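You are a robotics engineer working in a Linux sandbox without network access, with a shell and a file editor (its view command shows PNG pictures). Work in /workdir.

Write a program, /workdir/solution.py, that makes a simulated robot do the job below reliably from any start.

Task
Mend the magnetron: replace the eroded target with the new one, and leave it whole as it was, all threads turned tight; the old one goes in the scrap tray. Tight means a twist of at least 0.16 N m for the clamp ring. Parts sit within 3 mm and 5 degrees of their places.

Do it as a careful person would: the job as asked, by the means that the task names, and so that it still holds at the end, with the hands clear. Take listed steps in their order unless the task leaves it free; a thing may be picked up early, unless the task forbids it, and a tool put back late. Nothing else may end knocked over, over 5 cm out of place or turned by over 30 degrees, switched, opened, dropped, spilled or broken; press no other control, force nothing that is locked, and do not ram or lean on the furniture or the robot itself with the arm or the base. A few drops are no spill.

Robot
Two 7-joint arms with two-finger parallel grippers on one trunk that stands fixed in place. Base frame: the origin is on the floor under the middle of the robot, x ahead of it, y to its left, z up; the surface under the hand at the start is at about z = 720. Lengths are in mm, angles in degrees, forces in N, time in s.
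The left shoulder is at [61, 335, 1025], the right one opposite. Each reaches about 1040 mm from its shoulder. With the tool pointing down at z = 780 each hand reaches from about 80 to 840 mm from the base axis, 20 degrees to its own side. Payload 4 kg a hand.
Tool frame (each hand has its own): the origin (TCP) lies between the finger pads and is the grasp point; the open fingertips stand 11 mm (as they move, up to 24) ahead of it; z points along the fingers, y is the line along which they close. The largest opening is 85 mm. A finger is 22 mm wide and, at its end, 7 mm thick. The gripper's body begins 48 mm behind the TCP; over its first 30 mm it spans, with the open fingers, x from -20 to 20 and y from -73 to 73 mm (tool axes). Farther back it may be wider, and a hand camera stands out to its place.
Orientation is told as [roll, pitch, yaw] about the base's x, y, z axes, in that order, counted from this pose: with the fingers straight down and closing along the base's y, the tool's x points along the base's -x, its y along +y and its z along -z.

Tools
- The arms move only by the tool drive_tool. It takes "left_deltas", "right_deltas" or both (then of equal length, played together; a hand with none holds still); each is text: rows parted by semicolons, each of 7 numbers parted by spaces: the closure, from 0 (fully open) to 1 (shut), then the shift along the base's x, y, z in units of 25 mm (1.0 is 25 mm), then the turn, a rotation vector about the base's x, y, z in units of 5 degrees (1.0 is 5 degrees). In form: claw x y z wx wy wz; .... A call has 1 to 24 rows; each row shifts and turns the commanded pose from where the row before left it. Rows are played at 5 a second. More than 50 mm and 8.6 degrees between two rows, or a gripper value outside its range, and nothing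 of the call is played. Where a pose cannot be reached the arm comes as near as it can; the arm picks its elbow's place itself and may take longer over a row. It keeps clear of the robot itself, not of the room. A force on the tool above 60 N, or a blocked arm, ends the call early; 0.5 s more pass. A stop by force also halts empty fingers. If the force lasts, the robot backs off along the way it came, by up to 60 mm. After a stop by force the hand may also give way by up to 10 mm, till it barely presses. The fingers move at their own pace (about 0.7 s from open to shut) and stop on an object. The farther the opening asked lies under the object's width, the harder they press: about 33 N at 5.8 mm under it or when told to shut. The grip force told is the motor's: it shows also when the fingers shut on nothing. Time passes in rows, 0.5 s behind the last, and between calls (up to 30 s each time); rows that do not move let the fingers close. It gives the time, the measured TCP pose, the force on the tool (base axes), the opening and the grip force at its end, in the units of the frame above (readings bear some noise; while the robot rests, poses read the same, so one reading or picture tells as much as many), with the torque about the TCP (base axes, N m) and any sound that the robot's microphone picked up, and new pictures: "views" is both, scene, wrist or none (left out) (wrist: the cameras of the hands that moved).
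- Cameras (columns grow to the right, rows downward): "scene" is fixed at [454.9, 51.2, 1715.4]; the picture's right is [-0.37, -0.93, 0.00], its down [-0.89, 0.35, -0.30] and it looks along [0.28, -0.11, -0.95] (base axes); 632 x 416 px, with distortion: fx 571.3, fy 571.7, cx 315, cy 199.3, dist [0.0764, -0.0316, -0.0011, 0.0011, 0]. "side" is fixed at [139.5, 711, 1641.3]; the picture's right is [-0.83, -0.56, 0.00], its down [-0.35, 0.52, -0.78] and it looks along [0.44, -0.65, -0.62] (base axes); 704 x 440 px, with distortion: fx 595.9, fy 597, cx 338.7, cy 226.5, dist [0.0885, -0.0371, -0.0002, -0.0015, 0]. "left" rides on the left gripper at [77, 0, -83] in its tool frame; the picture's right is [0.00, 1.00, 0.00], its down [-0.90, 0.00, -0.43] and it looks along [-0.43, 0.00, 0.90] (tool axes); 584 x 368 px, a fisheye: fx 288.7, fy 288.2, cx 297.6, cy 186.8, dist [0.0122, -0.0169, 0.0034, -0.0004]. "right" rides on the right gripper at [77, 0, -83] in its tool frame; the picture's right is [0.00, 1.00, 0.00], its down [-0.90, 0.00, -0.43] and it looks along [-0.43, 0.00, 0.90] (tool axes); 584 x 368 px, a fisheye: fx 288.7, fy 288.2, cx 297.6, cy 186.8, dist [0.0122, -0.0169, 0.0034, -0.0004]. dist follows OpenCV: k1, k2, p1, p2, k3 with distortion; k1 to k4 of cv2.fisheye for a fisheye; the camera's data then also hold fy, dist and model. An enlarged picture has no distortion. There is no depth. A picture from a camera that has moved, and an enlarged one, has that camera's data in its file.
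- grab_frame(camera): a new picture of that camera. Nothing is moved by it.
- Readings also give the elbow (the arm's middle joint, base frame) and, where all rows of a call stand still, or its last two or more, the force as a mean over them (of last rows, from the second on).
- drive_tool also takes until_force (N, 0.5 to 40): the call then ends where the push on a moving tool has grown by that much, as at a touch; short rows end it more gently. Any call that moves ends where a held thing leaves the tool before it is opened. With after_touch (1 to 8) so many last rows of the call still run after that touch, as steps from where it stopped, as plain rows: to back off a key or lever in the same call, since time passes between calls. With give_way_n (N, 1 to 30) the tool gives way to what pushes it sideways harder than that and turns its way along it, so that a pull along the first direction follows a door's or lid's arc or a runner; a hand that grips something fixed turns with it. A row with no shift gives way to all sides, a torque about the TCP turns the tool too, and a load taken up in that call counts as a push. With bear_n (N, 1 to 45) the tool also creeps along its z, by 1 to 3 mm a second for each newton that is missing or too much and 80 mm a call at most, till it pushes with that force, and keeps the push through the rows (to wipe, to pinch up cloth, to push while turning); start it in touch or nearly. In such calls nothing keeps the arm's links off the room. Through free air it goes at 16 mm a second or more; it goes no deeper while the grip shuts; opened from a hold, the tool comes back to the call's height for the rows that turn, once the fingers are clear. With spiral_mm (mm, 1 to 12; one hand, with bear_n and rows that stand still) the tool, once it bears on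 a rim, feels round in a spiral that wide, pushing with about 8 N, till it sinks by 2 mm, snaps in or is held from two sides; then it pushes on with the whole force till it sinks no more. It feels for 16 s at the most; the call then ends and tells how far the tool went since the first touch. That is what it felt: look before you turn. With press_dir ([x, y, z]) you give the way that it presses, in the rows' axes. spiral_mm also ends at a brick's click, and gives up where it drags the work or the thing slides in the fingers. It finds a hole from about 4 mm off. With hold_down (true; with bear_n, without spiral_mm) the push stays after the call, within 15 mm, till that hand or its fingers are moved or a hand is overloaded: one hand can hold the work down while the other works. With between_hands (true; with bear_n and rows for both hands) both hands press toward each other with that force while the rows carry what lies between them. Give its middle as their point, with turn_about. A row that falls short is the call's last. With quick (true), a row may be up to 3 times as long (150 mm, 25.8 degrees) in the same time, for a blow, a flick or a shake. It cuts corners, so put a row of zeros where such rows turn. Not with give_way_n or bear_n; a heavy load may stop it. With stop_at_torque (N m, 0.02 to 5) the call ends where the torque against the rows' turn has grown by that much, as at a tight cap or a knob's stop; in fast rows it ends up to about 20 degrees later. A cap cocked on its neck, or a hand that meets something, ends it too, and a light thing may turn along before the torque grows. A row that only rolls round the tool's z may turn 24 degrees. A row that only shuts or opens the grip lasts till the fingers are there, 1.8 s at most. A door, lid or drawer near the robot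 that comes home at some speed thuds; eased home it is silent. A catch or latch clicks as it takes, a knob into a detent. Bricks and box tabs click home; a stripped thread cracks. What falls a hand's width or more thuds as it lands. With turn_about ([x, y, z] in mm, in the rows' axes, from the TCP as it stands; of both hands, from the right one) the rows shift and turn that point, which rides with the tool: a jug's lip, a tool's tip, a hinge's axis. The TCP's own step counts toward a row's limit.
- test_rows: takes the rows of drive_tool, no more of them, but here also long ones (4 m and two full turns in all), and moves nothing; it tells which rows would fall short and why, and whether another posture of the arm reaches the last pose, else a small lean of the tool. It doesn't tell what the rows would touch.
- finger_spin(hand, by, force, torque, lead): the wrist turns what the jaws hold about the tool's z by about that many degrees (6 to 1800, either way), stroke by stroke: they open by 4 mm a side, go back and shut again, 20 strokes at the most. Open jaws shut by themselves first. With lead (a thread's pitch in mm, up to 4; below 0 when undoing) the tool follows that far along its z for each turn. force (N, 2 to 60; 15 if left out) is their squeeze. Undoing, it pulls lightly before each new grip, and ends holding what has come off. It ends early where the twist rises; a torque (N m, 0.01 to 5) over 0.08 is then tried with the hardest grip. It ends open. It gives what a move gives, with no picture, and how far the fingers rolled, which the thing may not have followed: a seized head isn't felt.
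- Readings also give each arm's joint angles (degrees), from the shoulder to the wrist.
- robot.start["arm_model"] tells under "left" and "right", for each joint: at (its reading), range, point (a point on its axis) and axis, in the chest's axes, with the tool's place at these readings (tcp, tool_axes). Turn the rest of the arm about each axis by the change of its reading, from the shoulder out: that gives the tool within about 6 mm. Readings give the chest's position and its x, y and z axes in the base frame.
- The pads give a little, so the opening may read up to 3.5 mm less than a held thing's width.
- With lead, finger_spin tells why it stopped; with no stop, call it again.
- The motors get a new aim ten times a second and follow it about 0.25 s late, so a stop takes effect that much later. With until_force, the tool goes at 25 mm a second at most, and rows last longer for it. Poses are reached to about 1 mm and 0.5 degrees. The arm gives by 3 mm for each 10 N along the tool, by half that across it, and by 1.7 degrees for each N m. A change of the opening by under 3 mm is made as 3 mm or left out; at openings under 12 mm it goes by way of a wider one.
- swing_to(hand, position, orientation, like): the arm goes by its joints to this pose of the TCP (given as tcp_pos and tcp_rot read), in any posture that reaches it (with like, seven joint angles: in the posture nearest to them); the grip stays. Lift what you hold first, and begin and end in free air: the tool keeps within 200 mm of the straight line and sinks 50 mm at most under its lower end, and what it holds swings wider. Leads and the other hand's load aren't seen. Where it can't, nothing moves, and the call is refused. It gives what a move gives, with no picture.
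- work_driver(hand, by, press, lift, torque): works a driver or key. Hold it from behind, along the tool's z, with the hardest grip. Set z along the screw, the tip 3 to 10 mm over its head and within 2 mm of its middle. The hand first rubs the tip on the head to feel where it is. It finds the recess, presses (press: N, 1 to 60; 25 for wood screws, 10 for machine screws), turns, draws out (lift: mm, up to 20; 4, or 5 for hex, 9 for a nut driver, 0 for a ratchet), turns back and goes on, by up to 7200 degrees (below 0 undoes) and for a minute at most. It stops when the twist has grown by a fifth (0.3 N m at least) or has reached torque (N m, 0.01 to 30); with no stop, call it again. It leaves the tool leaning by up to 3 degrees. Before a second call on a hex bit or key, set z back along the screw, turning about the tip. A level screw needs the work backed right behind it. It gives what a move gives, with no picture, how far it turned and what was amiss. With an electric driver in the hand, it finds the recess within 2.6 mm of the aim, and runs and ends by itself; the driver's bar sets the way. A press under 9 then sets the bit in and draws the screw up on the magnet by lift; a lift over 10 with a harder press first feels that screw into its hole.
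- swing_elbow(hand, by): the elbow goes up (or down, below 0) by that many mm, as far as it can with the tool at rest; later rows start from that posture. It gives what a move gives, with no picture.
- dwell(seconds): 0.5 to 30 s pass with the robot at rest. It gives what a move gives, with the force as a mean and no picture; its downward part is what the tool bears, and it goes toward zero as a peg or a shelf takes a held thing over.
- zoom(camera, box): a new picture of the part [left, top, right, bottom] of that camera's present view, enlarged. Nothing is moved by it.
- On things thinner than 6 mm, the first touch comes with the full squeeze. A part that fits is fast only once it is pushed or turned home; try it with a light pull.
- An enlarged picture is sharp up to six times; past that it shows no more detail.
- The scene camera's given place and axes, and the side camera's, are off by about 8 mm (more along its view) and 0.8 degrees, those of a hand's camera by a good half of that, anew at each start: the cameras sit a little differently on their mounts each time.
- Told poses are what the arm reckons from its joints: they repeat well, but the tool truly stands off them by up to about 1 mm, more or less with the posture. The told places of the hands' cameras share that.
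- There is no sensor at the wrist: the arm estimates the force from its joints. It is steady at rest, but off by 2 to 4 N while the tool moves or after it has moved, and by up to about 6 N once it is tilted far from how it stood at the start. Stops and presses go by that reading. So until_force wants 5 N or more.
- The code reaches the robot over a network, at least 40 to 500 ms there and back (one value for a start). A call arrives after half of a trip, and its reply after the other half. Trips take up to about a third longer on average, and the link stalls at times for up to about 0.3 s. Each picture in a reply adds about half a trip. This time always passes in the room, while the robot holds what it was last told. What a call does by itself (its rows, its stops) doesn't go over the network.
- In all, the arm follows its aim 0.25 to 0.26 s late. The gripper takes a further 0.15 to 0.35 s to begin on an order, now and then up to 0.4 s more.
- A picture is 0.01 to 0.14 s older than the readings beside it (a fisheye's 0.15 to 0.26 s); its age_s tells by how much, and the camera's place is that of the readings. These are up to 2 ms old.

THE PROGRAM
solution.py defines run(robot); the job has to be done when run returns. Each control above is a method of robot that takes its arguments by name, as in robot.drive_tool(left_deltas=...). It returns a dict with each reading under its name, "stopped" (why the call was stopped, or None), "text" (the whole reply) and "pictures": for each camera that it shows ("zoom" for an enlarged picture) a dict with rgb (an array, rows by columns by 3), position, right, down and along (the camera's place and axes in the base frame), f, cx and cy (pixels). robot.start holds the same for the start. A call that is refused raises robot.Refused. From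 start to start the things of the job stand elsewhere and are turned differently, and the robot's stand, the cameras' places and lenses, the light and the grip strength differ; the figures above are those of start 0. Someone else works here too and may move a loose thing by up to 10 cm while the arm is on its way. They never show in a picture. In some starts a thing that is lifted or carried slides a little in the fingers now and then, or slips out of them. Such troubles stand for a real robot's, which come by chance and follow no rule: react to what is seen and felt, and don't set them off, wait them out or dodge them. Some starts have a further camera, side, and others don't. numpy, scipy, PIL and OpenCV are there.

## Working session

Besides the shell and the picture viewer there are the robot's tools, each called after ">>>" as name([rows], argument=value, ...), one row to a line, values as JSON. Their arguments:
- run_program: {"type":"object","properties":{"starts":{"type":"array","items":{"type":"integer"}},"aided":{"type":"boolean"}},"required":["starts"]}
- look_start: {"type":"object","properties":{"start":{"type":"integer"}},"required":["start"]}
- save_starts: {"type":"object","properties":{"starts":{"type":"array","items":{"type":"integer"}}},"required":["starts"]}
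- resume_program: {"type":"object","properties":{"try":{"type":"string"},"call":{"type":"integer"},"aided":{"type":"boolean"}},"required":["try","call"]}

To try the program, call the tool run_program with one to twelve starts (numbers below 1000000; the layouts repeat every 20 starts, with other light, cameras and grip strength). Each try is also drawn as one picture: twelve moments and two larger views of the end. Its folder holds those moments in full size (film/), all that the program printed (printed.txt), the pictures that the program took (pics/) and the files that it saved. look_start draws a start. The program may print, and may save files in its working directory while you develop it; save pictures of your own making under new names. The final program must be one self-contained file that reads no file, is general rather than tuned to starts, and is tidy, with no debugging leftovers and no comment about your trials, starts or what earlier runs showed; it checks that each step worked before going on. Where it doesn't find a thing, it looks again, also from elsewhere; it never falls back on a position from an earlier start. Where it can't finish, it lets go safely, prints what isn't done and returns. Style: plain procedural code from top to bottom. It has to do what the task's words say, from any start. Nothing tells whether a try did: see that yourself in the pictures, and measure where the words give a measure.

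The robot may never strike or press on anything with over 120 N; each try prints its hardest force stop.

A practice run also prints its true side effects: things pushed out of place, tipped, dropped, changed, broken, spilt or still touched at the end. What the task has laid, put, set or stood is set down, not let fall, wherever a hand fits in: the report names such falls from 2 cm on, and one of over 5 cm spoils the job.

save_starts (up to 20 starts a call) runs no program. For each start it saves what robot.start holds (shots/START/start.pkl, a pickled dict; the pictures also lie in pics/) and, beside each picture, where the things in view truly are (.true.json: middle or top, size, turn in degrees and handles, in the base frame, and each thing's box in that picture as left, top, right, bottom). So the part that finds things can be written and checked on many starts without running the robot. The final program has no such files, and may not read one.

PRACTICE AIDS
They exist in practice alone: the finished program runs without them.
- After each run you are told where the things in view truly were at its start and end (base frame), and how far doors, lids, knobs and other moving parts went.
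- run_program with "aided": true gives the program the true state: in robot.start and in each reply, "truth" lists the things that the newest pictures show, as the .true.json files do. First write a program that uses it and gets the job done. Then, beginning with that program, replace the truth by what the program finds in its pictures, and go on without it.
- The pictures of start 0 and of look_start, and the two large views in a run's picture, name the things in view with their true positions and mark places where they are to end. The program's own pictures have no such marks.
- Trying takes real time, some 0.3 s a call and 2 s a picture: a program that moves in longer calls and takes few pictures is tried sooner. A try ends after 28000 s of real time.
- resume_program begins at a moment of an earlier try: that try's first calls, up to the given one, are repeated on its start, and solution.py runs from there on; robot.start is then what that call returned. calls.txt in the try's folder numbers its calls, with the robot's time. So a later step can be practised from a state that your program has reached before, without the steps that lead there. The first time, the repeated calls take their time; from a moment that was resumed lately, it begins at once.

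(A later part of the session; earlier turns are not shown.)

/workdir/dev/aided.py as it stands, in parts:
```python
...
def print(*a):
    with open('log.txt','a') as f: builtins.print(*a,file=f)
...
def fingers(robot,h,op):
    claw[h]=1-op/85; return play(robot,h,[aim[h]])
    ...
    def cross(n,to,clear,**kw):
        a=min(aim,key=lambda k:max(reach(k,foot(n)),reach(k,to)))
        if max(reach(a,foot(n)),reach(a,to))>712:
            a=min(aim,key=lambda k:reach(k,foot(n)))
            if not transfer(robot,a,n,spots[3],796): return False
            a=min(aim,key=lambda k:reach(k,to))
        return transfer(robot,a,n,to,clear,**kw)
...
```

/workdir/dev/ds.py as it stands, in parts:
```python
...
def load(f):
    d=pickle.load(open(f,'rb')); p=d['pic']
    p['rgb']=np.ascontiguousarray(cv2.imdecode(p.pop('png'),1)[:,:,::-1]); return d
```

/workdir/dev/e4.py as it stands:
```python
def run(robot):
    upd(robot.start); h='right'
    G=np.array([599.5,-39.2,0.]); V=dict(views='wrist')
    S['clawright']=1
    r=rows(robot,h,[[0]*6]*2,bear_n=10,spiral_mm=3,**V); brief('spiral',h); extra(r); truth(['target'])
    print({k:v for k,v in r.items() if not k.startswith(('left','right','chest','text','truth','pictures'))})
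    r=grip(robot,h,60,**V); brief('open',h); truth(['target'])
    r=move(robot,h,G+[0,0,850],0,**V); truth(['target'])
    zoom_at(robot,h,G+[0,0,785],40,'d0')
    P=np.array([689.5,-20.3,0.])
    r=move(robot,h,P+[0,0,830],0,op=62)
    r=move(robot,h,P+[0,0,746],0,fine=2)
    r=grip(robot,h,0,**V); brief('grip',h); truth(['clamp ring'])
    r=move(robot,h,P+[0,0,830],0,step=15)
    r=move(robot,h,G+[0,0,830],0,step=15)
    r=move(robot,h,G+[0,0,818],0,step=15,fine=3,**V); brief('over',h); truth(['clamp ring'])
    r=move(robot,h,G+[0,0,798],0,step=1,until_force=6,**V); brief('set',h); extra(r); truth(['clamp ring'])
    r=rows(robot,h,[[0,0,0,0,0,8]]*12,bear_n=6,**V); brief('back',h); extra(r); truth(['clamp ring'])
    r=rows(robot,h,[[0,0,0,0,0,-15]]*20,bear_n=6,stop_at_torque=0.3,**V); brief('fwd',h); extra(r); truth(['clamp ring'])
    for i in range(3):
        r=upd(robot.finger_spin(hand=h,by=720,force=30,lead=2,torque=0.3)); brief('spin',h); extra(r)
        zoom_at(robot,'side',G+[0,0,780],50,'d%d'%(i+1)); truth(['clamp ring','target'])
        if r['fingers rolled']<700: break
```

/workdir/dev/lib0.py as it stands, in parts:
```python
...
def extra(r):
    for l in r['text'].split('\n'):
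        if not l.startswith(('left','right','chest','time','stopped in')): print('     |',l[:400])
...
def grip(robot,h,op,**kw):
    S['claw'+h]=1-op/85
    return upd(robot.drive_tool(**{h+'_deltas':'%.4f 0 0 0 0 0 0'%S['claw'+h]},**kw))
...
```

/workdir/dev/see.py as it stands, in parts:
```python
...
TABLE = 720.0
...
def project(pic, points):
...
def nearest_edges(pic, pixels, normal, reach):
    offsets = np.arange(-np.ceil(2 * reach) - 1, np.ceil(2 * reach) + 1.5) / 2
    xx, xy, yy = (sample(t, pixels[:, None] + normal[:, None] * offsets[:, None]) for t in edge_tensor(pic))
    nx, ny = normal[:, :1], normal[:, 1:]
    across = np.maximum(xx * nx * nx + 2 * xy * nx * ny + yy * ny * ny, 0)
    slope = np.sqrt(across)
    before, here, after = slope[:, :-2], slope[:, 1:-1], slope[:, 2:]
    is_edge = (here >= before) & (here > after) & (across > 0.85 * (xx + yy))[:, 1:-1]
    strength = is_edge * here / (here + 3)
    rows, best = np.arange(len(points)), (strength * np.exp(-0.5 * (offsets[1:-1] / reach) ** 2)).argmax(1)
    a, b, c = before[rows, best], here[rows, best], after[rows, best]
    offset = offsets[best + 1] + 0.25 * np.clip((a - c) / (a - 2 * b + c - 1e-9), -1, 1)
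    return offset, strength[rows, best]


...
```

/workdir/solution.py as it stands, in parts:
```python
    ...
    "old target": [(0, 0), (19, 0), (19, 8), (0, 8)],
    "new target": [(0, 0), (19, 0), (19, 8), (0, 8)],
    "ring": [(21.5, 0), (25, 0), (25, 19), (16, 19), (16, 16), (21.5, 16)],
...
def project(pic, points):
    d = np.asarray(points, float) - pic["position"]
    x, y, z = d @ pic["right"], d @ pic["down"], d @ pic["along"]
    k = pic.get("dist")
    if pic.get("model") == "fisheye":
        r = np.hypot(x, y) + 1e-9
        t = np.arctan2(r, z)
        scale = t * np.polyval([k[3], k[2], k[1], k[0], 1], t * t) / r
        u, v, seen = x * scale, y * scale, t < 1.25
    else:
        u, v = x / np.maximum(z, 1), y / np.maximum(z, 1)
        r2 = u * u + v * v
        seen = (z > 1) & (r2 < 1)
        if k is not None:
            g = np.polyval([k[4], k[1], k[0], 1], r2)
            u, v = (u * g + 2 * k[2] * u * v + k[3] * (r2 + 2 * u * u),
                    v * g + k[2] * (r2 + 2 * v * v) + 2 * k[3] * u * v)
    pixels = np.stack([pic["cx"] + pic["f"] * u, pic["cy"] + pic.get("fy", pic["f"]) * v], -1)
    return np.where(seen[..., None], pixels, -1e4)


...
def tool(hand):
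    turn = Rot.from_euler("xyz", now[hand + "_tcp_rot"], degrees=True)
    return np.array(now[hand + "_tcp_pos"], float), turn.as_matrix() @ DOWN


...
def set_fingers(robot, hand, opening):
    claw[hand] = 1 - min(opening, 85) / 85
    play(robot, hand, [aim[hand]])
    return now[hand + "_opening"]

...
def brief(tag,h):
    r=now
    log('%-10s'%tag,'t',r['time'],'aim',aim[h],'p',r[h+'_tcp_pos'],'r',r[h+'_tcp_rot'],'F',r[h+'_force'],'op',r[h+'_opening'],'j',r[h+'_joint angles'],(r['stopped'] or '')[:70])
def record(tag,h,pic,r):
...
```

```bash
cd /workdir/dev; sed -i 's/rows, best = np.arange(len(points))/rows, best = np.arange(len(pixels))/' see.py; python3 t7.py
```

```text
008 turned1 chimney      | *c 0.79(  89 #0 0.42) 0.23 |  s 0.18( -90 #0 0.16) 0.12 |  r 0.20( 178 #0 0.24) 0.20 |  o 0.31(-178 #3 0.24) 0.29 0.8
009 turned1 chimney      | *c 0.69(  89 #0 0.34) 0.28 |  s 0.20(   0 #4 0.14) 0.19 |  r 0.24(  89 #1 0.26) 0.23 |  o 0.37( -88 #4 0.24) 0.23 0.7
010 turned1 chimney      | *c 0.69(  89 #0 0.33) 0.25 |  s 0.16( 179 #3 0.12) 0.14 |  r 0.27(  89 #1 0.22) 0.25 |  o 0.22(  90 #0 0.31) 0.20 0.8
014 turned2 chimney      | *c 0.77(   D #0 0.41) 0.17 |  s 0.21(   U #0 0.19) 0.13 |  r 0.20(   U #0 0.25) 0.16 |  o 0.22(   D #1 0.26) 0.20 0.8
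015 turned2 chimney      | *c 0.70(   D #0 0.39) 0.22 |  s 0.22( -89 #1 0.20) 0.20 |  r 0.17(  11 #3 0.20) 0.16 |  o 0.25(   1 #4 0.22) 0.22 0.8
019 turned3 chimney      | *c 0.74( -89 #0 0.43) 0.25 |  s 0.18(-179 #0 0.19) 0.17 |  r 0.29( -89 #1 0.30) 0.24 |  o 0.35(-166 #2 0.31) 0.26 0.7
020 turned3 chimney      | *c 0.76( -89 #0 0.38) 0.31 |  s 0.23(   0 #2 0.18) 0.15 |  r 0.19( -89 #1 0.26) 0.19 |  o 0.21( 179 #2 0.20) 0.19 0.8
021 turned3 chimney      | *c 0.71( -88 #0 0.35) 0.27 |  s 0.20(-178 #0 0.15) 0.14 |  r 0.25( -89 #0 0.27) 0.23 |  o 0.17(  89 #0 0.31) 0.17 0.9
025 turned4 chimney      | *c 0.71(   U #0 0.33) 0.37 |  s 0.17(   U #0 0.20) 0.12 |  r 0.17(-105 #0 0.21) 0.15 |  o 0.19(  87 #3 0.21) 0.19 0.9
030 turned1 shield       |  c 0.20( 179 #2 0.26) 0.19 | *s 0.54(  90 #0 0.31) 0.30 |  r 0.30(   2 #1 0.33) 0.25 |  o 0.40( 179 #0 0.48) 0.35 0.8
031 turned1 shield       |  c 0.35( -89 #0 0.33) 0.28 | *s 0.33(  91 #0 0.38) 0.29 |  r 0.32( -91 #0 0.30) 0.31 |  o 0.27( -92 #1 0.21) 0.25 0.8
032 turned1 shield       |  c 0.26( -89 #0 0.23) 0.26 | *s 0.63(  90 #0 0.32) 0.54 |  r 0.37(  91 #2 0.17) 0.30 |  o 0.21( 104 #2 0.22) 0.21 0.7
036 turned2 shield       |  c 0.25(  75 #4 0.24) 0.19 | *s 0.65(   D #0 0.41) 0.23 |  r 0.23(  14 #2 0.26) 0.22 |  o 0.34( 165 #4 0.28) 0.29 0.8
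037 turned2 shield       |  c 0.23(-179 #0 0.36) 0.19 | *s 0.62(   D #0 0.43) 0.21 |  r 0.24( -90 #1 0.28) 0.21 |  o 0.30( 178 #2 0.27) 0.27 0.8
041 turned3 shield       |  c 0.26(  90 #0 0.36) 0.19 | *s 0.65( -89 #0 0.42) 0.32 |  r 0.32(-179 #1 0.34) 0.30 |  o 0.51(   1 #0 0.48) 0.49 0.8
042 turned3 shield       |  c 0.33( -89 #0 0.32) 0.24 | *s 0.29( -90 #0 0.34) 0.26 |  r 0.36( -88 #0 0.31) 0.30 |  o 0.24( -91 #0 0.24) 0.16 0.7
043 turned3 shield       |  c 0.17( -74 #1 0.16) 0.14 | *s 0.60( -89 #0 0.33) 0.52 |  r 0.11( 179 #0 0.19) 0.10 |  o 0.29(  90 #3 0.22) 0.17 0.7
047 turned4 shield       |  c 0.41(   D #0 0.38) 0.22 | *s 0.61(   U #0 0.45) 0.16 |  r 0.30(  91 #1 0.37) 0.21 |  o 0.28( -74 #2 0.33) 0.28 0.9
053 turned1 ring         |  c 0.26( 178 #0 0.21) 0.17 |  s 0.16(-179 #3 0.13) 0.11 | *r 0.72(  90 #0 0.36) 0.43 |  o 0.32( 166 #0 0.31) 0.25 0.8
054 turned1 ring         |  c 0.36( -90 #0 0.32) 0.27 |  s 0.23( -90 #0 0.14) 0.17 | *r 0.74( -89 #0 0.49) 0.70 |  o 0.47(  90 #0 0.34) 0.44 0.8
055 turned1 ring         |  c 0.32( -88 #1 0.25) 0.32 |  s 0.18(  90 #0 0.11) 0.15 | *r 0.73(  90 #0 0.42) 0.70 |  o 0.41(  90 #0 0.33) 0.36 0.9
059 turned2 ring         |  c 0.21(   D #0 0.36) 0.21 |  s 0.16(   U #1 0.19) 0.15 | *r 0.74(   D #0 0.60) 0.23 |  o 0.35(   D #0 0.49) 0.33 0.9
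060 turned2 ring         |  c 0.23(   D #0 0.34) 0.21 |  s 0.18(   U #1 0.20) 0.15 | *r 0.66(   D #0 0.59) 0.42 |  o 0.35(   D #1 0.51) 0.34 0.9
064 turned3 ring         |  c 0.19(   U #0 0.26) 0.18 |  s 0.12(  12 #3 0.13) 0.12 | *r 0.72(   D #0 0.52) 0.43 |  o 0.39(   U #1 0.48) 0.39 0.8
065 turned3 ring         |  c 0.23(   D #0 0.28) 0.19 |  s 0.15(  88 #2 0.16) 0.13 | *r 0.67(   D #0 0.49) 0.39 |  o 0.33(   D #1 0.44) 0.29 1.0
066 turned3 ring         |  c 0.25(   D #0 0.28) 0.17 |  s 0.15(   U #0 0.18) 0.12 | *r 0.70(   D #0 0.52) 0.40 |  o 0.30(-178 #4 0.28) 0.25 1.0
070 turned4 ring         |  c 0.23( -90 #1 0.24) 0.18 |  s 0.22( -88 #3 0.15) 0.14 | *r 0.70( -89 #0 0.49) 0.44 |  o 0.32(   0 #1 0.32) 0.31 1.0
075 turned1 old target   |  c 0.19( -89 #0 0.13) 0.16 |  s 0.16(  86 #3 0.09) 0.09 |  r 0.17(   U #0 0.18) 0.16 | *o 0.70( -89 #1 0.50) 0.68 1.0
076 turned1 old target   |  c 0.29( -90 #0 0.13) 0.24 |  s 0.19(  89 #0 0.07) 0.11 |  r 0.33( -90 #1 0.13) 0.30 | *o 0.82( -90 #1 0.50) 0.81 1.0
077 turned1 old target   |  c 0.25( -88 #0 0.14) 0.13 |  s 0.11(   0 #1 0.06) 0.10 |  r 0.35(  90 #0 0.15) 0.23 | *o 0.74(  90 #1 0.46) 0.73 0.9
081 turned2 old target   |  c 0.14(-150 #0 0.14) 0.13 |  s 0.09(-120 #3 0.09) 0.08 |  r 0.18(   U #0 0.17) 0.15 | *o 0.75(   U #0 0.57) 0.75 0.8
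082 turned2 old target   |  c 0.16( -90 #1 0.15) 0.14 |  s 0.15(  -1 #0 0.12) 0.15 |  r 0.18(  76 #3 0.14) 0.18 | *o 0.76(   D #0 0.53) 0.75 0.9
084 bare                 |  c 0.42(   D #0 0.44) 0.26 |  s 0.27(   U #0 0.36) 0.17 |  r 0.26(  88 #4 0.32) 0.26 |  o 0.22(   D #0 0.37) 0.21 0.8
085 bare                 |  c 0.19(-105 #4 0.19) 0.14 |  s 0.19(  90 #3 0.15) 0.13 |  r 0.15( -89 #2 0.20) 0.14 |  o 0.23(  90 #0 0.20) 0.19 0.7
005 pick gun chimney     | *c 0.32(   U #1 0.33) 0.27 |  s 0.24(   U #0 0.31) 0.19 |  r 0.23( 177 #3 0.32) 0.21 |  o 0.26( 179 #3 0.35) 0.26 0.9
008 pick ground shield   |  c 0.24(   D #0 0.32) 0.23 | *s 0.22(  62 #1 0.21) 0.22 |  r 0.23(   D #0 0.34) 0.20 |  o 0.25(   U #0 0.28) 0.25 0.8
015 pick eroded target   |  c 0.31(   U #0 0.42) 0.22 |  s 0.27(   U #0 0.31) 0.19 |  r 0.23(-165 #2 0.31) 0.23 |  o 0.24(   D #1 0.32) 0.24 0.8
019 pick target          |  c 0.23(  89 #1 0.18) 0.21 |  s 0.25( -89 #1 0.13) 0.16 |  r 0.31(-104 #0 0.21) 0.29 |  o 0.25( -89 #2 0.21) 0.25 0.8
022 pick clamp ring      |  c 0.18( -59 #1 0.14) 0.12 |  s 0.16(   0 #0 0.12) 0.13 | *r 0.70(   U #0 0.46) 0.25 |  o 0.30(   D #1 0.26) 0.29 0.9
027 pick ground shield   |  c 0.37(   D #1 0.20) 0.21 | *s 0.56(   U #0 0.28) 0.14 |  r 0.26(   U #0 0.22) 0.24 |  o 0.34( 178 #1 0.27) 0.31 0.8
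030 pick gun chimney     | *c 0.71(   U #0 0.28) 0.23 |  s 0.19(   U #0 0.15) 0.16 |  r 0.21(-165 #2 0.17) 0.19 |  o 0.24(   D #0 0.21) 0.23 0.9
```

```bash
cd /workdir/dev; cat >> see.py <<'E'


def table_view(pic, centre, radius, height, cell):
    span = np.arange(-radius, radius + 0.1, cell)
    points = np.stack(np.meshgrid(span + centre[0], span + centre[1], [TABLE + height]), -1)[:, :, 0]
    pixels = project(pic, points).astype(np.float32)
    return points, cv2.remap(pic["rgb"], pixels, None, cv2.INTER_LINEAR).astype(np.float32)


def spot_tray(pic, centre, radius):
    points, view = table_view(pic, centre, radius + 90, 25, 2.0)
    red, green, blue = np.moveaxis(view, -1, 0)
    is_red = (red > 1.45 * green + 10) & (green < 1.35 * blue + 10)
    votes = np.where(is_red, 1, -1 * (view.max(-1) > 75)).astype(np.float32)
    x, y = np.meshgrid(*[np.arange(-84, 85, 2.0)] * 2)
    best = (0.0, centre, 0.0)
    for yaw in np.radians(np.arange(0, 180, 3)):
        along, across = x * np.cos(yaw) + y * np.sin(yaw), y * np.cos(yaw) - x * np.sin(yaw)
        inside = (np.clip(65.5 - abs(along), 0, 1) * np.clip(50.5 - abs(across), 0, 1)).astype(np.float32)
        scores = cv2.filter2D(votes, -1, inside / inside.sum(), borderType=cv2.BORDER_CONSTANT)
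        _, score, _, (column, row) = cv2.minMaxLoc(scores)
        if score > best[0]:
            best = (score, np.r_[points[row, column, :2], TABLE + 4], yaw)
    return best
E
cat > t8.py <<'E'
from t4 import *
out=[]
for s in list(range(20))+list(range(100,120)):
    d=pickle.load(open('/workdir/shots/%d/start.pkl'%s,'rb')); T={}
    for f in glob.glob('/workdir/shots/%d/pics/*.true.json'%s):
        for t in json.load(open(f))['things']: T[t['name']]=t
    line='%3d'%s; t0=time.time()
    for cam in ('scene','left','right'):
        sc,c,y=spot_tray(d['pictures'][cam],np.array([600,0,0.]),400)
        line+=' | %.2f e%3.0f %3.0f'%(sc,np.linalg.norm(c[:2]-T['scrap']['top'][:2]),(np.degrees(y)-T['scrap']['yaw']+90)%180-90)
    out.append(line)
for a,b in zip(out[:20],out[20:]): print(a,'    ',b)
cal=pickle.load(open('cal2.pkl','rb'))
for run,(Q,s,g,h) in cal.items():
    for f in sorted(glob.glob(run+'/ds_*.pkl')):
        d=pickle.load(open(f,'rb'))
        if d['tag']=='held eroded target':
            T={t['name']:t for t in d['truth']}
E
time python3 t8.py
```

```text
  0 | 0.99 e  9   0 | 0.29 e  9   0 | 0.73 e  4   0      100 | 0.98 e 22   0 | 0.51 e 10   0 | 0.94 e 13   0
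  1 | 0.96 e  4   0 | 0.98 e  2   0 | 0.46 e 14   0      101 | 0.96 e 21   0 | 0.91 e  8   0 | 0.91 e  4   0
  2 | 0.92 e 14   2 | 0.94 e  8  -1 | 0.95 e  4  -1      102 | 0.96 e 13   2 | 0.96 e  4   2 | 0.86 e 10  -1
  3 | 0.97 e  5  -1 | 0.96 e  7  -1 | 0.97 e 17  -1      103 | 0.99 e  3  -1 | 1.00 e  9  -1 | 0.99 e  1  -1
  4 | 0.99 e 18  -1 | 1.00 e  7  -1 | 0.94 e  6  -1      104 | 0.99 e 21  -1 | 0.99 e  5  -1 | 0.96 e 16  -1
  5 | 0.96 e 14   1 | 0.34 e  6   1 | 0.97 e  8  -2      105 | 0.97 e  6  -2 | 0.39 e  8  -2 | 0.91 e 17   1
  6 | 0.97 e 11   1 | 0.93 e  7   1 | 0.97 e  8   1      106 | 0.98 e 21   1 | 0.89 e  5   1 | 0.94 e 13   1
  7 | 0.99 e  4  -1 | 0.97 e  9  -1 | 0.83 e 10  -1      107 | 0.98 e 12  -1 | 1.00 e  4  -1 | 0.83 e  6  -1
  8 | 0.27 e 17   0 | 0.94 e  9   0 | 0.98 e 10   0      108 | 1.00 e  9   0 | 0.95 e  8   0 | 0.96 e 17   0
  9 | 0.99 e 20  -1 | 0.99 e  6  -1 | 0.94 e 15  -1      109 | 0.99 e 11  -1 | 0.99 e  8  -1 | 0.97 e 10  -1
 10 | 0.98 e 12   2 | 0.96 e  5  -1 | 0.91 e 10  -1      110 | 0.99 e  6  -1 | 1.00 e  4  -1 | 0.95 e 10   2
 11 | 0.99 e  9  -1 | 0.96 e  6  -1 | 0.99 e  0  -1      111 | 0.95 e 10  -1 | 0.99 e  6   2 | 0.97 e 13   2
 12 | 0.62 e 20  -3 | 0.97 e 11   0 | 0.95 e 11   0      112 | 0.94 e  4   0 | 0.95 e 12   0 | 0.96 e 15   0
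 13 | 0.97 e 17   0 | 0.92 e  5   0 | 0.93 e 21   0      113 | 0.80 e 19   0 | 0.96 e  2   0 | 0.94 e 22   0
 14 | 0.99 e  9   0 | 0.96 e  6   0 | 0.98 e  2   0      114 | 0.57 e 34 -90 | 0.93 e 12   0 | 0.99 e  4   0
 15 | 0.98 e 16   1 | 0.96 e  5   1 | 0.95 e 13   1      115 | 0.95 e 27   1 | 0.97 e  2   1 | 0.97 e 16   1
 16 | 0.97 e 25   0 | 0.97 e  4   0 | 0.96 e 12   0      116 | 0.92 e 16   0 | 0.90 e  6   0 | 0.99 e  6   0
 17 | 0.03 e 35 -30 | 1.00 e  3   0 | 0.99 e  6   0      117 | 0.96 e 17   0 | 1.00 e  4   0 | 0.98 e 11   0
 18 | 0.93 e 16   1 | 0.93 e  6   1 | 0.90 e  8   1      118 | 0.98 e 12   1 | 0.98 e  2  -2 | 0.91 e 12   1
 19 | 0.98 e 10   0 | 0.95 e  4   0 | 0.99 e  4   0      119 | 0.99 e 14   0 | 0.95 e 13   0 | 0.95 e  6   0
real	1m20.160s
user	1m19.457s
sys	0m0.903s
```

```bash
cd /workdir/dev; cat > main.py <<'E'
"""Replaces the target of a magnetron sputter gun.

The chimney and the ground shield are lifted off, the clamp ring is unscrewed, the eroded target goes
into the scrap tray, the new one into the cathode, and the gun is built up again.

Every part is round. Its pose is (foot, axis): the middle of its lower face and the way its top points.
A hand's pose is [x, y, z, yaw, lean], so that its fingers always close along a level line.
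Lengths are in mm and angles in degrees, in the base frame.
"""
import cv2
import numpy as np
from scipy.ndimage import map_coordinates
from scipy.spatial.transform import Rotation as Rot

TABLE = 720.0
TRAVEL_Z, EXAMINE_Z, OVERVIEW_Z = TABLE + 150, TABLE + 165, TABLE + 310
UP = np.array([0.0, 0.0, 1.0])
TOOL_DOWN = np.diag([-1.0, 1.0, -1.0])
SIDE = {"left": 1, "right": -1}

# Half sections of the round things, as corners (radius, height above the foot).
SECTION = {
    "cathode": [(0, 0), (51.75, 0), (51.75, 13.2), (30.1, 13.2), (30.1, 26), (26.1, 26), (26.1, 45), (22.6, 46.5),
                (22.6, 49.6), (21.6, 51), (21.6, 63.2), (20, 64.1), (19.3, 62.5), (0, 62.5)],
    "old target": [(0, 0), (18.95, 0), (18.95, 8), (0, 8)],
    "new target": [(0, 0), (18.95, 0), (18.95, 8), (0, 8)],
    "ring": [(22.85, 0), (25, 0), (25, 19.4), (16, 19.4), (16, 16.4), (21.85, 16.4), (21.85, 1.1)],
    "shield": [(27.7, 0), (29.6, 0), (29.6, 52), (21.4, 52), (21.4, 56), (20.3, 58.5), (18, 58.5), (18, 49.3),
               (26.65, 49.3), (26.65, 1.4)],
    "chimney": [(21.85, 0), (25, 0), (28, 34), (24.9, 34)],
}
RADIUS = {name: max(r for r, _ in corners) for name, corners in SECTION.items()}
HEIGHT = {name: max(z for _, z in corners) for name, corners in SECTION.items()}
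# Height of each foot above the table in the whole gun, and of the grasp point above the foot.
SEAT = {"cathode": 0, "old target": 62.3, "new target": 62.3, "ring": 54, "shield": 26, "chimney": 78}
GRIP = {"old target": 25.5, "new target": 25.5, "ring": 24, "shield": 43, "chimney": 31}
WHOLE_GUN = ["cathode", "old target", "ring", "shield", "chimney"]
THREAD_LENGTH, PITCH, STROKE, TIGHT_TORQUE = 6.0, 2.0, 240, 0.4
TRAY_SIZE, TRAY_RIM, TRAY_FLOOR, STAND_HEIGHT = (130, 100), 25, 4, 24
# A part is turned over by taking it at the first lean and setting it down at the second.
TURNING_LEANS = (50, -40)
# Shares of an outline that a picture has to show for a thing to count as perhaps there, there, surely there.
PERHAPS, SEEN, SURE = 0.36, 0.46, 0.58

now = {}        # the latest readings
aim = {}        # hand: commanded pose
told = {}       # hand: commanded orientation
claw = {}       # hand: commanded closure
mount = {}      # hand: its first picture and the tool's pose at that time
mount_fix = {}  # hand: measured error of its camera's mount, in tool axes
gun_for = {}    # hand: the gun's foot as that hand reckons it
where = {}      # round thing: (foot, axis) as last seen
scene = {}      # the tray, the spare's stand, places found blocked and the hand last used


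# ---------------------------------------------------------------- geometry

def unit(v):
    return v / (np.linalg.norm(v, axis=-1, keepdims=True) + 1e-12)


def at_height(point, z):
    return np.array([point[0], point[1], z], float)


def level_distance(a, b):
    return float(np.hypot(a[0] - b[0], a[1] - b[1]))


def tilt_of(axis):
    return float(np.degrees(np.arccos(np.clip(axis[2], -1, 1))))


def direction(yaw, tilt):
    return attitude(yaw, tilt).apply(UP)


def attitude(yaw, lean):
    return Rot.from_euler("yz", [lean, yaw], degrees=True)


def frame_of(axis):
    side = unit(np.cross(axis, [0.31, 0.83, 0.46]))
    return np.stack([side, np.cross(axis, side), axis], 1)


def underside(name, axis):
    """Height of a part's lowest point above its foot."""
    return min(z * axis[2] - r * np.hypot(axis[0], axis[1]) for r, z in SECTION[name])


def resting_foot(name, axis, place):
    """The foot of a part that has this axis and rests with its middle over place."""
    return place - at_height(axis * HEIGHT[name] / 2, underside(name, axis))


def middle_of(name):
    foot, axis = where[name]
    return foot + axis * HEIGHT[name] / 2


def top_of(name):
    foot, axis = where[name]
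    return foot[2] - underside(name, -axis)


def is_on_gun(name):
    return level_distance(middle_of(name), where["cathode"][0]) < 10


# ---------------------------------------------------------------- finding outlines in pictures

def project(pic, points):
    d = np.asarray(points, float) - pic["position"]
    x, y, z = d @ pic["right"], d @ pic["down"], d @ pic["along"]
    if pic.get("model") == "fisheye":
        r = np.hypot(x, y) + 1e-9
        angle = np.arctan2(r, z)
        scale = angle * np.polyval([*pic["dist"][::-1], 1], angle * angle) / r
    else:
        scale = 1 / np.maximum(z, 1)
    return np.stack([pic["cx"] + pic["f"] * x * scale, pic["cy"] + pic.get("fy", pic["f"]) * y * scale], -1)


def shape_of(*names):
    """The sections of one thing, or of a stack of the gun's parts, with a raster of what is solid."""
    sections = [np.array(SECTION[name], float) + [0, SEAT[name] - SEAT[names[0]]] for name in names]
    solid = np.zeros((600, 280), np.uint8)
    for section in sections:
        cv2.fillPoly(solid, [np.round(section * 4).astype(np.int32)], 1)
    return {"sections": sections, "solid": cv2.erode(solid, np.ones((5, 5), np.uint8)) > 0,
            "height": max(section[:, 1].max() for section in sections)}


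def visible_outline(pic, shape, foot, axis, spacing):
    """Points along the rims and flanks that the camera sees, with their pixels, normals and shares of the whole."""
    frame = frame_of(axis)
    eye = (pic["position"] - foot) @ frame
    distance, bearing = np.hypot(eye[0], eye[1]), np.arctan2(eye[1], eye[0])
    points, tangents = [], []
    for section in shape["sections"]:
        for (r, z), (next_r, next_z) in zip(section, np.roll(section, -1, 0)):
            if r > 0:
                a = np.arange(0, 2 * np.pi, spacing / r)
                points.append(np.stack([r * np.cos(a), r * np.sin(a), z + 0 * a], 1))
                tangents.append(np.stack([-np.sin(a), np.cos(a), 0 * a], 1))
            if next_z - z > 5:
                r_at_eye = r + (next_r - r) * (eye[2] - z) / (next_z - z)
                steps = np.arange(spacing / 2, next_z - z, spacing)[:, None] / (next_z - z)
                for sign in (-1, 1) if abs(r_at_eye) < distance else ():
                    a = bearing + sign * np.arccos(r_at_eye / distance)
                    start = np.array([r * np.cos(a), r * np.sin(a), z])
                    flank = np.array([next_r * np.cos(a), next_r * np.sin(a), next_z]) - start
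                    points.append(start + steps * flank)
                    tangents.append(np.tile(unit(flank), (len(steps), 1)))
    points, tangents = np.concatenate(points), np.concatenate(tangents)
    rays = points[:, None] + unit(eye - points)[:, None] * np.arange(1, 100, 1.5)[:, None]
    rows = np.clip(np.round(rays[..., 2] * 4), -1, 599).astype(int)
    columns = np.clip(np.round(np.hypot(rays[..., 0], rays[..., 1]) * 4), 0, 279).astype(int)
    seen = ~shape["solid"][rows, columns].any(1)
    points, tangents = foot + points[seen] @ frame.T, tangents[seen] @ frame.T
    pixels = project(pic, points)
    along = project(pic, points + 0.1 * tangents) - pixels
    normals, length = unit(along[:, ::-1] * [1, -1]), np.linalg.norm(along, axis=1) + 1e-9
    # Each direction of edge counts alike, so that parallel lines alone make no match.
    shares = length / (np.square(np.square(normals @ normals.T)) @ length + 1e-9)
    return points, pixels, normals, shares / shares.sum()


def edge_tensor(pic):
    if "tensor" not in pic:
        smooth = cv2.GaussianBlur(16 * np.sqrt(pic["rgb"].astype(np.float32)), (0, 0), 1.0)
        gx, gy = cv2.Sobel(smooth, -1, 1, 0) / 8, cv2.Sobel(smooth, -1, 0, 1) / 8
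        pic["tensor"] = (gx * gx).sum(2), (gx * gy).sum(2), (gy * gy).sum(2)
    return pic["tensor"]


def edge_directions(pic, blur):
    """Cosine and sine of twice the direction of the edges, blurred by so many pixels."""
    blur = max(1, round(2 * blur)) / 2
    if ("directions", blur) not in pic:
        xx, xy, yy = edge_tensor(pic)
        pic["directions", blur] = [cv2.GaussianBlur(f / (xx + yy + 9), (0, 0), blur) for f in (xx - yy, 2 * xy)]
    return pic["directions", blur]


def scan(pic, shape, foot, axis, radius, step):
    """Slides an outline sideways over the picture; returns the best (score, foot, axis)."""
    points, pixels, normals, shares = visible_outline(pic, shape, foot, axis, 6.0)
    span = np.arange(-radius, radius + 0.1, step)
    shifts = np.stack(np.meshgrid(span, span), -1).reshape(-1, 2)
    slopes = np.stack([(project(pic, points + way) - pixels).ravel() for way in np.eye(3)[:2]])
    shifted = (shifts.astype(np.float32) @ slopes.astype(np.float32)).reshape(len(shifts), -1, 2)
    shifted += pixels.astype(np.float32)
    fields = edge_directions(pic, 0.5 * step * pic["f"] / np.linalg.norm(foot - pic["position"]))
    cos2, sin2 = (cv2.remap(field, shifted, None, cv2.INTER_LINEAR) for field in fields)
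    nx, ny = normals.T
    scores = cos2 @ (shares * (nx * nx - ny * ny)) + sin2 @ (shares * 2 * nx * ny)
    return scores.max(), foot + at_height(shifts[scores.argmax()], 0), axis


def nearest_edges(pic, pixels, normals, reach):
    """For each pixel, the way along its normal to the likeliest edge within reach, and that edge's strength."""
    offsets = np.arange(-np.ceil(2 * reach) - 1, np.ceil(2 * reach) + 1.5) / 2
    lines = pixels[:, None] + normals[:, None] * offsets[:, None]
    xx, xy, yy = (map_coordinates(t, [lines[..., 1], lines[..., 0]], order=1) for t in edge_tensor(pic))
    nx, ny = normals[:, :1], normals[:, 1:]
    across = np.maximum(xx * nx * nx + 2 * xy * nx * ny + yy * ny * ny, 0)
    slope = np.sqrt(across)
    before, here, after = slope[:, :-2], slope[:, 1:-1], slope[:, 2:]
    strength = ((here >= before) & (here > after) & (across > 0.85 * (xx + yy))[:, 1:-1]) * here / (here + 3)
    column = (strength * np.exp(-0.5 * (offsets[1:-1] / reach) ** 2)).argmax(1)
    best = np.arange(len(pixels)), column
    peak = (before[best] - after[best]) / (before[best] - 2 * here[best] + after[best] - 1e-9)
    return offsets[column + 1] + 0.25 * np.clip(peak, -1, 1), strength[best]


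def fit(pics, shape, foot, axis):
    """Moves and tilts an outline onto the edges of the pictures; returns (score, foot, axis)."""
    frame, half = frame_of(axis), shape["height"] / 2
    first_middle, change, slack = foot + half * axis, np.zeros(5), 8.0
    for window in (3, 2.5, 2, 1.5, 1, 0.7, 0.5, 0.5):
        rows, sides, scores = [np.eye(5) / slack], [-change / slack], []
        for pic in pics:
            points, pixels, normals, shares = visible_outline(pic, shape, foot, axis, 2.5)
            reach = max(1.0, window * pic["f"] / np.linalg.norm(first_middle - pic["position"]))
            offsets, strength = nearest_edges(pic, pixels, normals, reach)
            match = strength / (1 + (offsets / (0.6 * reach)) ** 2)
            motions = [*np.eye(3), *(np.radians(np.cross(frame[:, k], points - foot - half * axis)) for k in (0, 1))]
            slopes = [100 * ((project(pic, points + 0.01 * motion) - pixels) * normals).sum(1) for motion in motions]
            weights = np.sqrt(match) / (1.5 * reach)
            rows.append(np.stack(slopes, 1) * weights[:, None])
            sides.append(offsets * weights)
            scores.append(match @ shares)
        change = change + np.linalg.lstsq(np.concatenate(rows), np.concatenate(sides), rcond=None)[0]
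        axis = Rot.from_rotvec(frame[:, :2] @ change[3:], degrees=True).apply(frame[:, 2])
        foot = first_middle + change[:3] - half * axis
    return float(np.mean(scores)), foot, axis


def best_first(found):
    return sorted(found, key=lambda one: -one[0])


def match_near(pic, shape, foot, axis, radius, rises=(0,)):
    """Fits a shape whose pose is roughly known."""
    guesses = best_first(scan(pic, shape, foot + rise * UP, axis, radius, 1.5) for rise in rises)
    return best_first(fit([pic], shape, *guess[1:]) for guess in guesses[:3])[0]


def resting_axes(name):
    """The axes of a part that stands, is upside down or lies on its flank."""
    lying = 85 if name == "chimney" else 90
    axes = [UP, -UP] + [direction(yaw, lying) for yaw in range(0, 360, 15)]
    return axes[:1] + axes[2:14] if name.endswith("target") else axes


def identify(pics, name, place):
    """Finds a part in any pose near a place; returns (score, foot, axis)."""
    shape, gun = shape_of(name), where["cathode"][0]
    highest = top_of_gun(name) - TABLE if level_distance(place, gun) < 70 else STAND_HEIGHT
    floors = [at_height(place, TABLE + height) for height in np.arange(0, highest + 7, 12)]
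    leaning = [direction(yaw, tilt) for tilt in (18, 36, 54, 72, 108, 126, 144, 162) for yaw in range(0, 360, 24)]
    found = [(0.0, place, UP)]
    for axes in (resting_axes(name), leaning):
        for pic in pics:
            guesses = best_first(scan(pic, shape, resting_foot(name, axis, floor), axis, 40, 2.5)
                                 for axis in axes for floor in floors)
            fits = best_first(fit([pic], shape, *guess[1:]) for guess in guesses[:12])
            found += [fit(pics, shape, *one[1:]) for one in fits[:4]]
        found = best_first(one for one in found if one[0] == 0 or is_possible(name, *one[1:]))
        if found[0][0] > SURE:
            break
    return found[0]


def is_possible(name, foot, axis):
    """A part can be neither sunk into the table or the gun nor where another part is."""
    middle = foot + axis * HEIGHT[name] / 2
    lowest = foot[2] + underside(name, axis) - TABLE
    if level_distance(middle, where["cathode"][0]) < 15:
        return lowest > SEAT[name] - 3
    others = [other for other in where if other != name]
    return lowest > -8 and all(np.linalg.norm(middle - middle_of(other)) > 20 for other in others)


def likely_places(pic, shape, poses, count):
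    """The middles of the best matches in a hand's wide picture; poses are (foot from the place, axis)."""
    matches = []
    for dx in range(-36, 400, 72):
        for dy in range(-396, 397, 72):
            place = at_height(pic["position"] + [dx, dy, 0], TABLE)
            above_fingers = project(pic, place)[1] < 0.66 * len(pic["rgb"])
            if above_fingers:
                matches += [scan(pic, shape, place + foot, axis, 36, 3) for foot, axis in poses]
    places = []
    for _, foot, axis in best_first(matches):
        middle = foot + axis * shape["height"] / 2
        if len(places) < count and all(level_distance(middle, place) > 35 for place in places):
            places.append(middle)
    return places


def match_tray(pic, place, radius):
    """Lays the tray's rectangle over what is red; returns (score, middle of its floor, yaw)."""
    span = np.arange(-radius - 90, radius + 91, 2.0)
    points = np.stack(np.meshgrid(span + place[0], span + place[1], [TABLE + TRAY_RIM]), -1)[:, :, 0]
    view = cv2.remap(pic["rgb"], project(pic, points).astype(np.float32), None, cv2.INTER_LINEAR).astype(np.float32)
    red, green, blue = np.moveaxis(view, -1, 0)
    is_red = (red > 1.45 * green + 10) & (green < 1.35 * blue + 10)
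    # The black fingers, and what lies outside the picture, count neither way.
    votes = np.where(is_red, 1, -1 * (view.max(-1) > 75)).astype(np.float32)
    x, y = np.meshgrid(*[np.arange(-84, 85, 2.0)] * 2)
    found = []
    for yaw in range(0, 180, 3):
        along, across = (x * way[0] + y * way[1] for way in (direction(yaw, 90), direction(yaw + 90, 90)))
        inside = ((abs(along) < TRAY_SIZE[0] / 2) & (abs(across) < TRAY_SIZE[1] / 2)).astype(np.float32)
        scores = cv2.filter2D(votes, -1, inside / inside.sum(), borderType=cv2.BORDER_CONSTANT)
        _, score, _, (column, row) = cv2.minMaxLoc(scores)
        found.append((score, at_height(points[row, column], TABLE + TRAY_FLOOR), yaw))
    return best_first(found)[0]


# ---------------------------------------------------------------- moving the hands

def tool(hand):
    """The measured grasp point and the tool's axes."""
    turn = Rot.from_euler("xyz", now[hand + "_tcp_rot"], degrees=True)
    return np.array(now[hand + "_tcp_pos"], float), turn.as_matrix() @ TOOL_DOWN


def take_up_aim(hand, about_yaw):
    """Goes on from the measured pose, as the robot does after a stop."""
    roll, lean, yaw = now[hand + "_tcp_rot"]
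    told[hand] = Rot.from_euler("xyz", [roll, lean, yaw], degrees=True)
    aim[hand] = np.r_[now[hand + "_tcp_pos"], yaw + 360 * round((about_yaw - yaw) / 360), lean]


def play(robot, hand, poses, **options):
    """Drives a hand through poses; returns why the robot stopped early, or None."""
    for first in range(0, len(poses), 24):
        rows, first_yaw = [], aim[hand][3]
        for pose in poses[first:first + 24]:
            shift, turn = pose[:3] - aim[hand][:3], attitude(*pose[3:]) * told[hand].inv()
            rows.append(" ".join("%.4f" % v for v in [claw[hand], *shift / 25, *turn.as_rotvec(degrees=True) / 5]))
            aim[hand], told[hand] = pose, attitude(*pose[3:])
        now.update(robot.drive_tool(**{hand + "_deltas": ";".join(rows)}, **options))
        if now["stopped"]:
            take_up_aim(hand, (first_yaw + aim[hand][3]) / 2)
            return now["stopped"]
    return None


def go(robot, hand, position=None, yaw=None, lean=None, step=40, **options):
    """Moves in a straight line, by at most step a row; what is left out stays as it is."""
    start = aim[hand]
    end = np.r_[start[:3] if position is None else position,
                start[3] if yaw is None else yaw, start[4] if lean is None else lean]
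    shift, turn = np.linalg.norm(end[:3] - start[:3]), np.linalg.norm(end[3:] - start[3:])
    only_rolls = shift < 3 and start[4] == end[4] == 0
    count = int(np.ceil(max(1, shift / step, turn / (15 if only_rolls else 7.5))))
    return play(robot, hand, list(np.linspace(start, end, count + 1)[1:]), **options)


def set_fingers(robot, hand, opening):
    claw[hand] = 1 - opening / 85
    play(robot, hand, [aim[hand]])


def lag(robot, hand):
    """Lets the hand come to rest; returns what is missing to its aim."""
    now.update(robot.dwell(seconds=0.5))
    return aim[hand][:3] - tool(hand)[0]


def shoulder(hand):
    return np.array([61.0, 335.0 * SIDE[hand], 1025.0])


def spare_reach(hand, point, z=TRAVEL_Z):
    """How much farther out than point a hand can go at this height, with its fingers down."""
    wrist_above_shoulder = z + 305 - shoulder(hand)[2]
    return np.sqrt(725.0 ** 2 - wrist_above_shoulder ** 2) - level_distance(point, shoulder(hand))


def hand_for(*points):
    """The hand that best reaches all the points or else the first; the one in use is preferred."""
    for wanted in (points, points[:1]):
        margin = {hand: min(spare_reach(hand, point) for point in wanted) for hand in SIDE}
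        able = [hand for hand in SIDE if margin[hand] > 0]
        if able:
            return max(able, key=lambda hand: margin[hand] + 110 * (hand == scene["hand"]))
    return max(SIDE, key=margin.get)


def rise(robot, hand):
    if aim[hand][2] < TRAVEL_Z:
        go(robot, hand, at_height(aim[hand], TRAVEL_Z), step=25)


def stow(robot, hand):
    rise(robot, hand)
    go(robot, hand, [380, 400 * SIDE[hand], TABLE + 300], 0, 0)


def travel(robot, hand, point, z, yaw=0):
    """Brings an empty hand over a point, or as near as it reaches, with the other hand out of the way."""
    if scene["hand"] not in (hand, None):
        stow(robot, scene["hand"])
    scene["hand"] = hand
    short = min(0, spare_reach(hand, point, max(z, TRAVEL_Z)))
    point = at_height(point, z) + short * unit(at_height(point - shoulder(hand), 0))
    if level_distance(point, aim[hand]) > 20 or abs(aim[hand][4]) > 3:
        rise(robot, hand)
        if go(robot, hand, at_height(point, max(z, TRAVEL_Z)), yaw, 0):
            raise RuntimeError("the %s arm met something on its way" % hand)
    go(robot, hand, point, yaw, 0, step=25)


# ---------------------------------------------------------------- looking

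def corrected(hand, pic):
    position, axes = tool(hand)
    turn, shift = mount_fix.get(hand, (np.eye(3), np.zeros(3)))
    turn = axes @ turn @ axes.T
    return {**pic, "position": position + turn @ (pic["position"] - position) + axes @ shift,
            **{key: turn @ pic[key] for key in ("right", "down", "along")}}


def wide_view(robot, hand):
    lag(robot, hand)
    return corrected(hand, robot.grab_frame(camera=hand)["pictures"][hand])


def close_up(robot, hand, point, radius):
    """An enlarged picture of what lies within radius of a point."""
    lag(robot, hand)
    (position, axes), (pic, first_position, first_axes) = tool(hand), mount[hand]
    point = first_position + first_axes @ axes.T @ (point - position)
    size = np.array(pic["rgb"].shape[1::-1])
    half = np.clip(radius * pic["f"] / np.linalg.norm(point - pic["position"]), 48, size[1] / 2)
    centre = np.clip(project(pic, point), half, size - half)
    box = [int(v) for v in (*(centre - half), *(centre + half))]
    return corrected(hand, robot.zoom(camera=hand, box=box)["pictures"]["zoom"])


def overviews(robot, near):
    """Yields (hand, wide picture) from over a place, and then from other points above the table."""
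    centre = where["cathode"][0] if where else near
    others = [centre + [dx, dy, 0] for dx in (0, -220) for dy in (0, -300, 300, -560, 560)]
    for point in [near] + sorted(others, key=lambda other: level_distance(other, near)):
        if point is near or level_distance(point, near) > 60:
            hand = hand_for(point)
            travel(robot, hand, np.r_[max(point[0], 330), point[1:]], OVERVIEW_Z)
            yield hand, wide_view(robot, hand)


def find_gun(robot):
    shape = shape_of(*WHOLE_GUN)
    for hand, pic in overviews(robot, np.array([560.0, 0.0, TABLE])):
        for place in likely_places(pic, shape, [(np.zeros(3), UP)], 3):
            close = close_up(robot, hand, place, 85)
            score, foot, axis = match_near(close, shape, at_height(place, TABLE), UP, 12, (-8, 0, 8))
            if score > PERHAPS and tilt_of(axis) < 5:
                for name in WHOLE_GUN:
                    where[name] = at_height(foot, TABLE + SEAT[name]), UP
                return
    raise RuntimeError("the magnetron is not to be seen")


def calibrate(robot, hand):
    """Looks at the gun from four sides, which tells its axis and the error of the camera's mount apart."""
    shape = shape_of("cathode", *(name for name in GRIP if name in where and is_on_gun(name)))
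    gun, half = where["cathode"][0], shape["height"] / 2
    views = []
    for yaw in (0, 90, 180, 270):
        travel(robot, hand, gun, EXAMINE_Z, yaw * SIDE[hand])
        score, foot, axis = match_near(close_up(robot, hand, gun + half * UP, 80), shape, gun, UP, 24, (-10, -5, 0, 5, 10))
        position, axes = tool(hand)
        if score > PERHAPS:
            views.append((position, axes, axes.T @ (foot + half * axis - position), axes.T @ axis))
    if len(views) < 3:
        raise RuntimeError("the %s hand's camera cannot make out the magnetron" % hand)
    seen_up, true_up = unit(sum(view[3] for view in views)), unit(sum(view[1].T @ UP for view in views))
    turn = Rot.from_rotvec(np.cross(seen_up, true_up)).as_matrix()
    rows = np.concatenate([np.hstack([axes, -np.eye(3)[:, :2]]) for _, axes, _, _ in views])
    sides = np.concatenate([(TABLE + half) * UP - position - axes @ turn @ seen for position, axes, seen, _ in views])
    solution = np.linalg.lstsq(rows, sides, rcond=None)[0]
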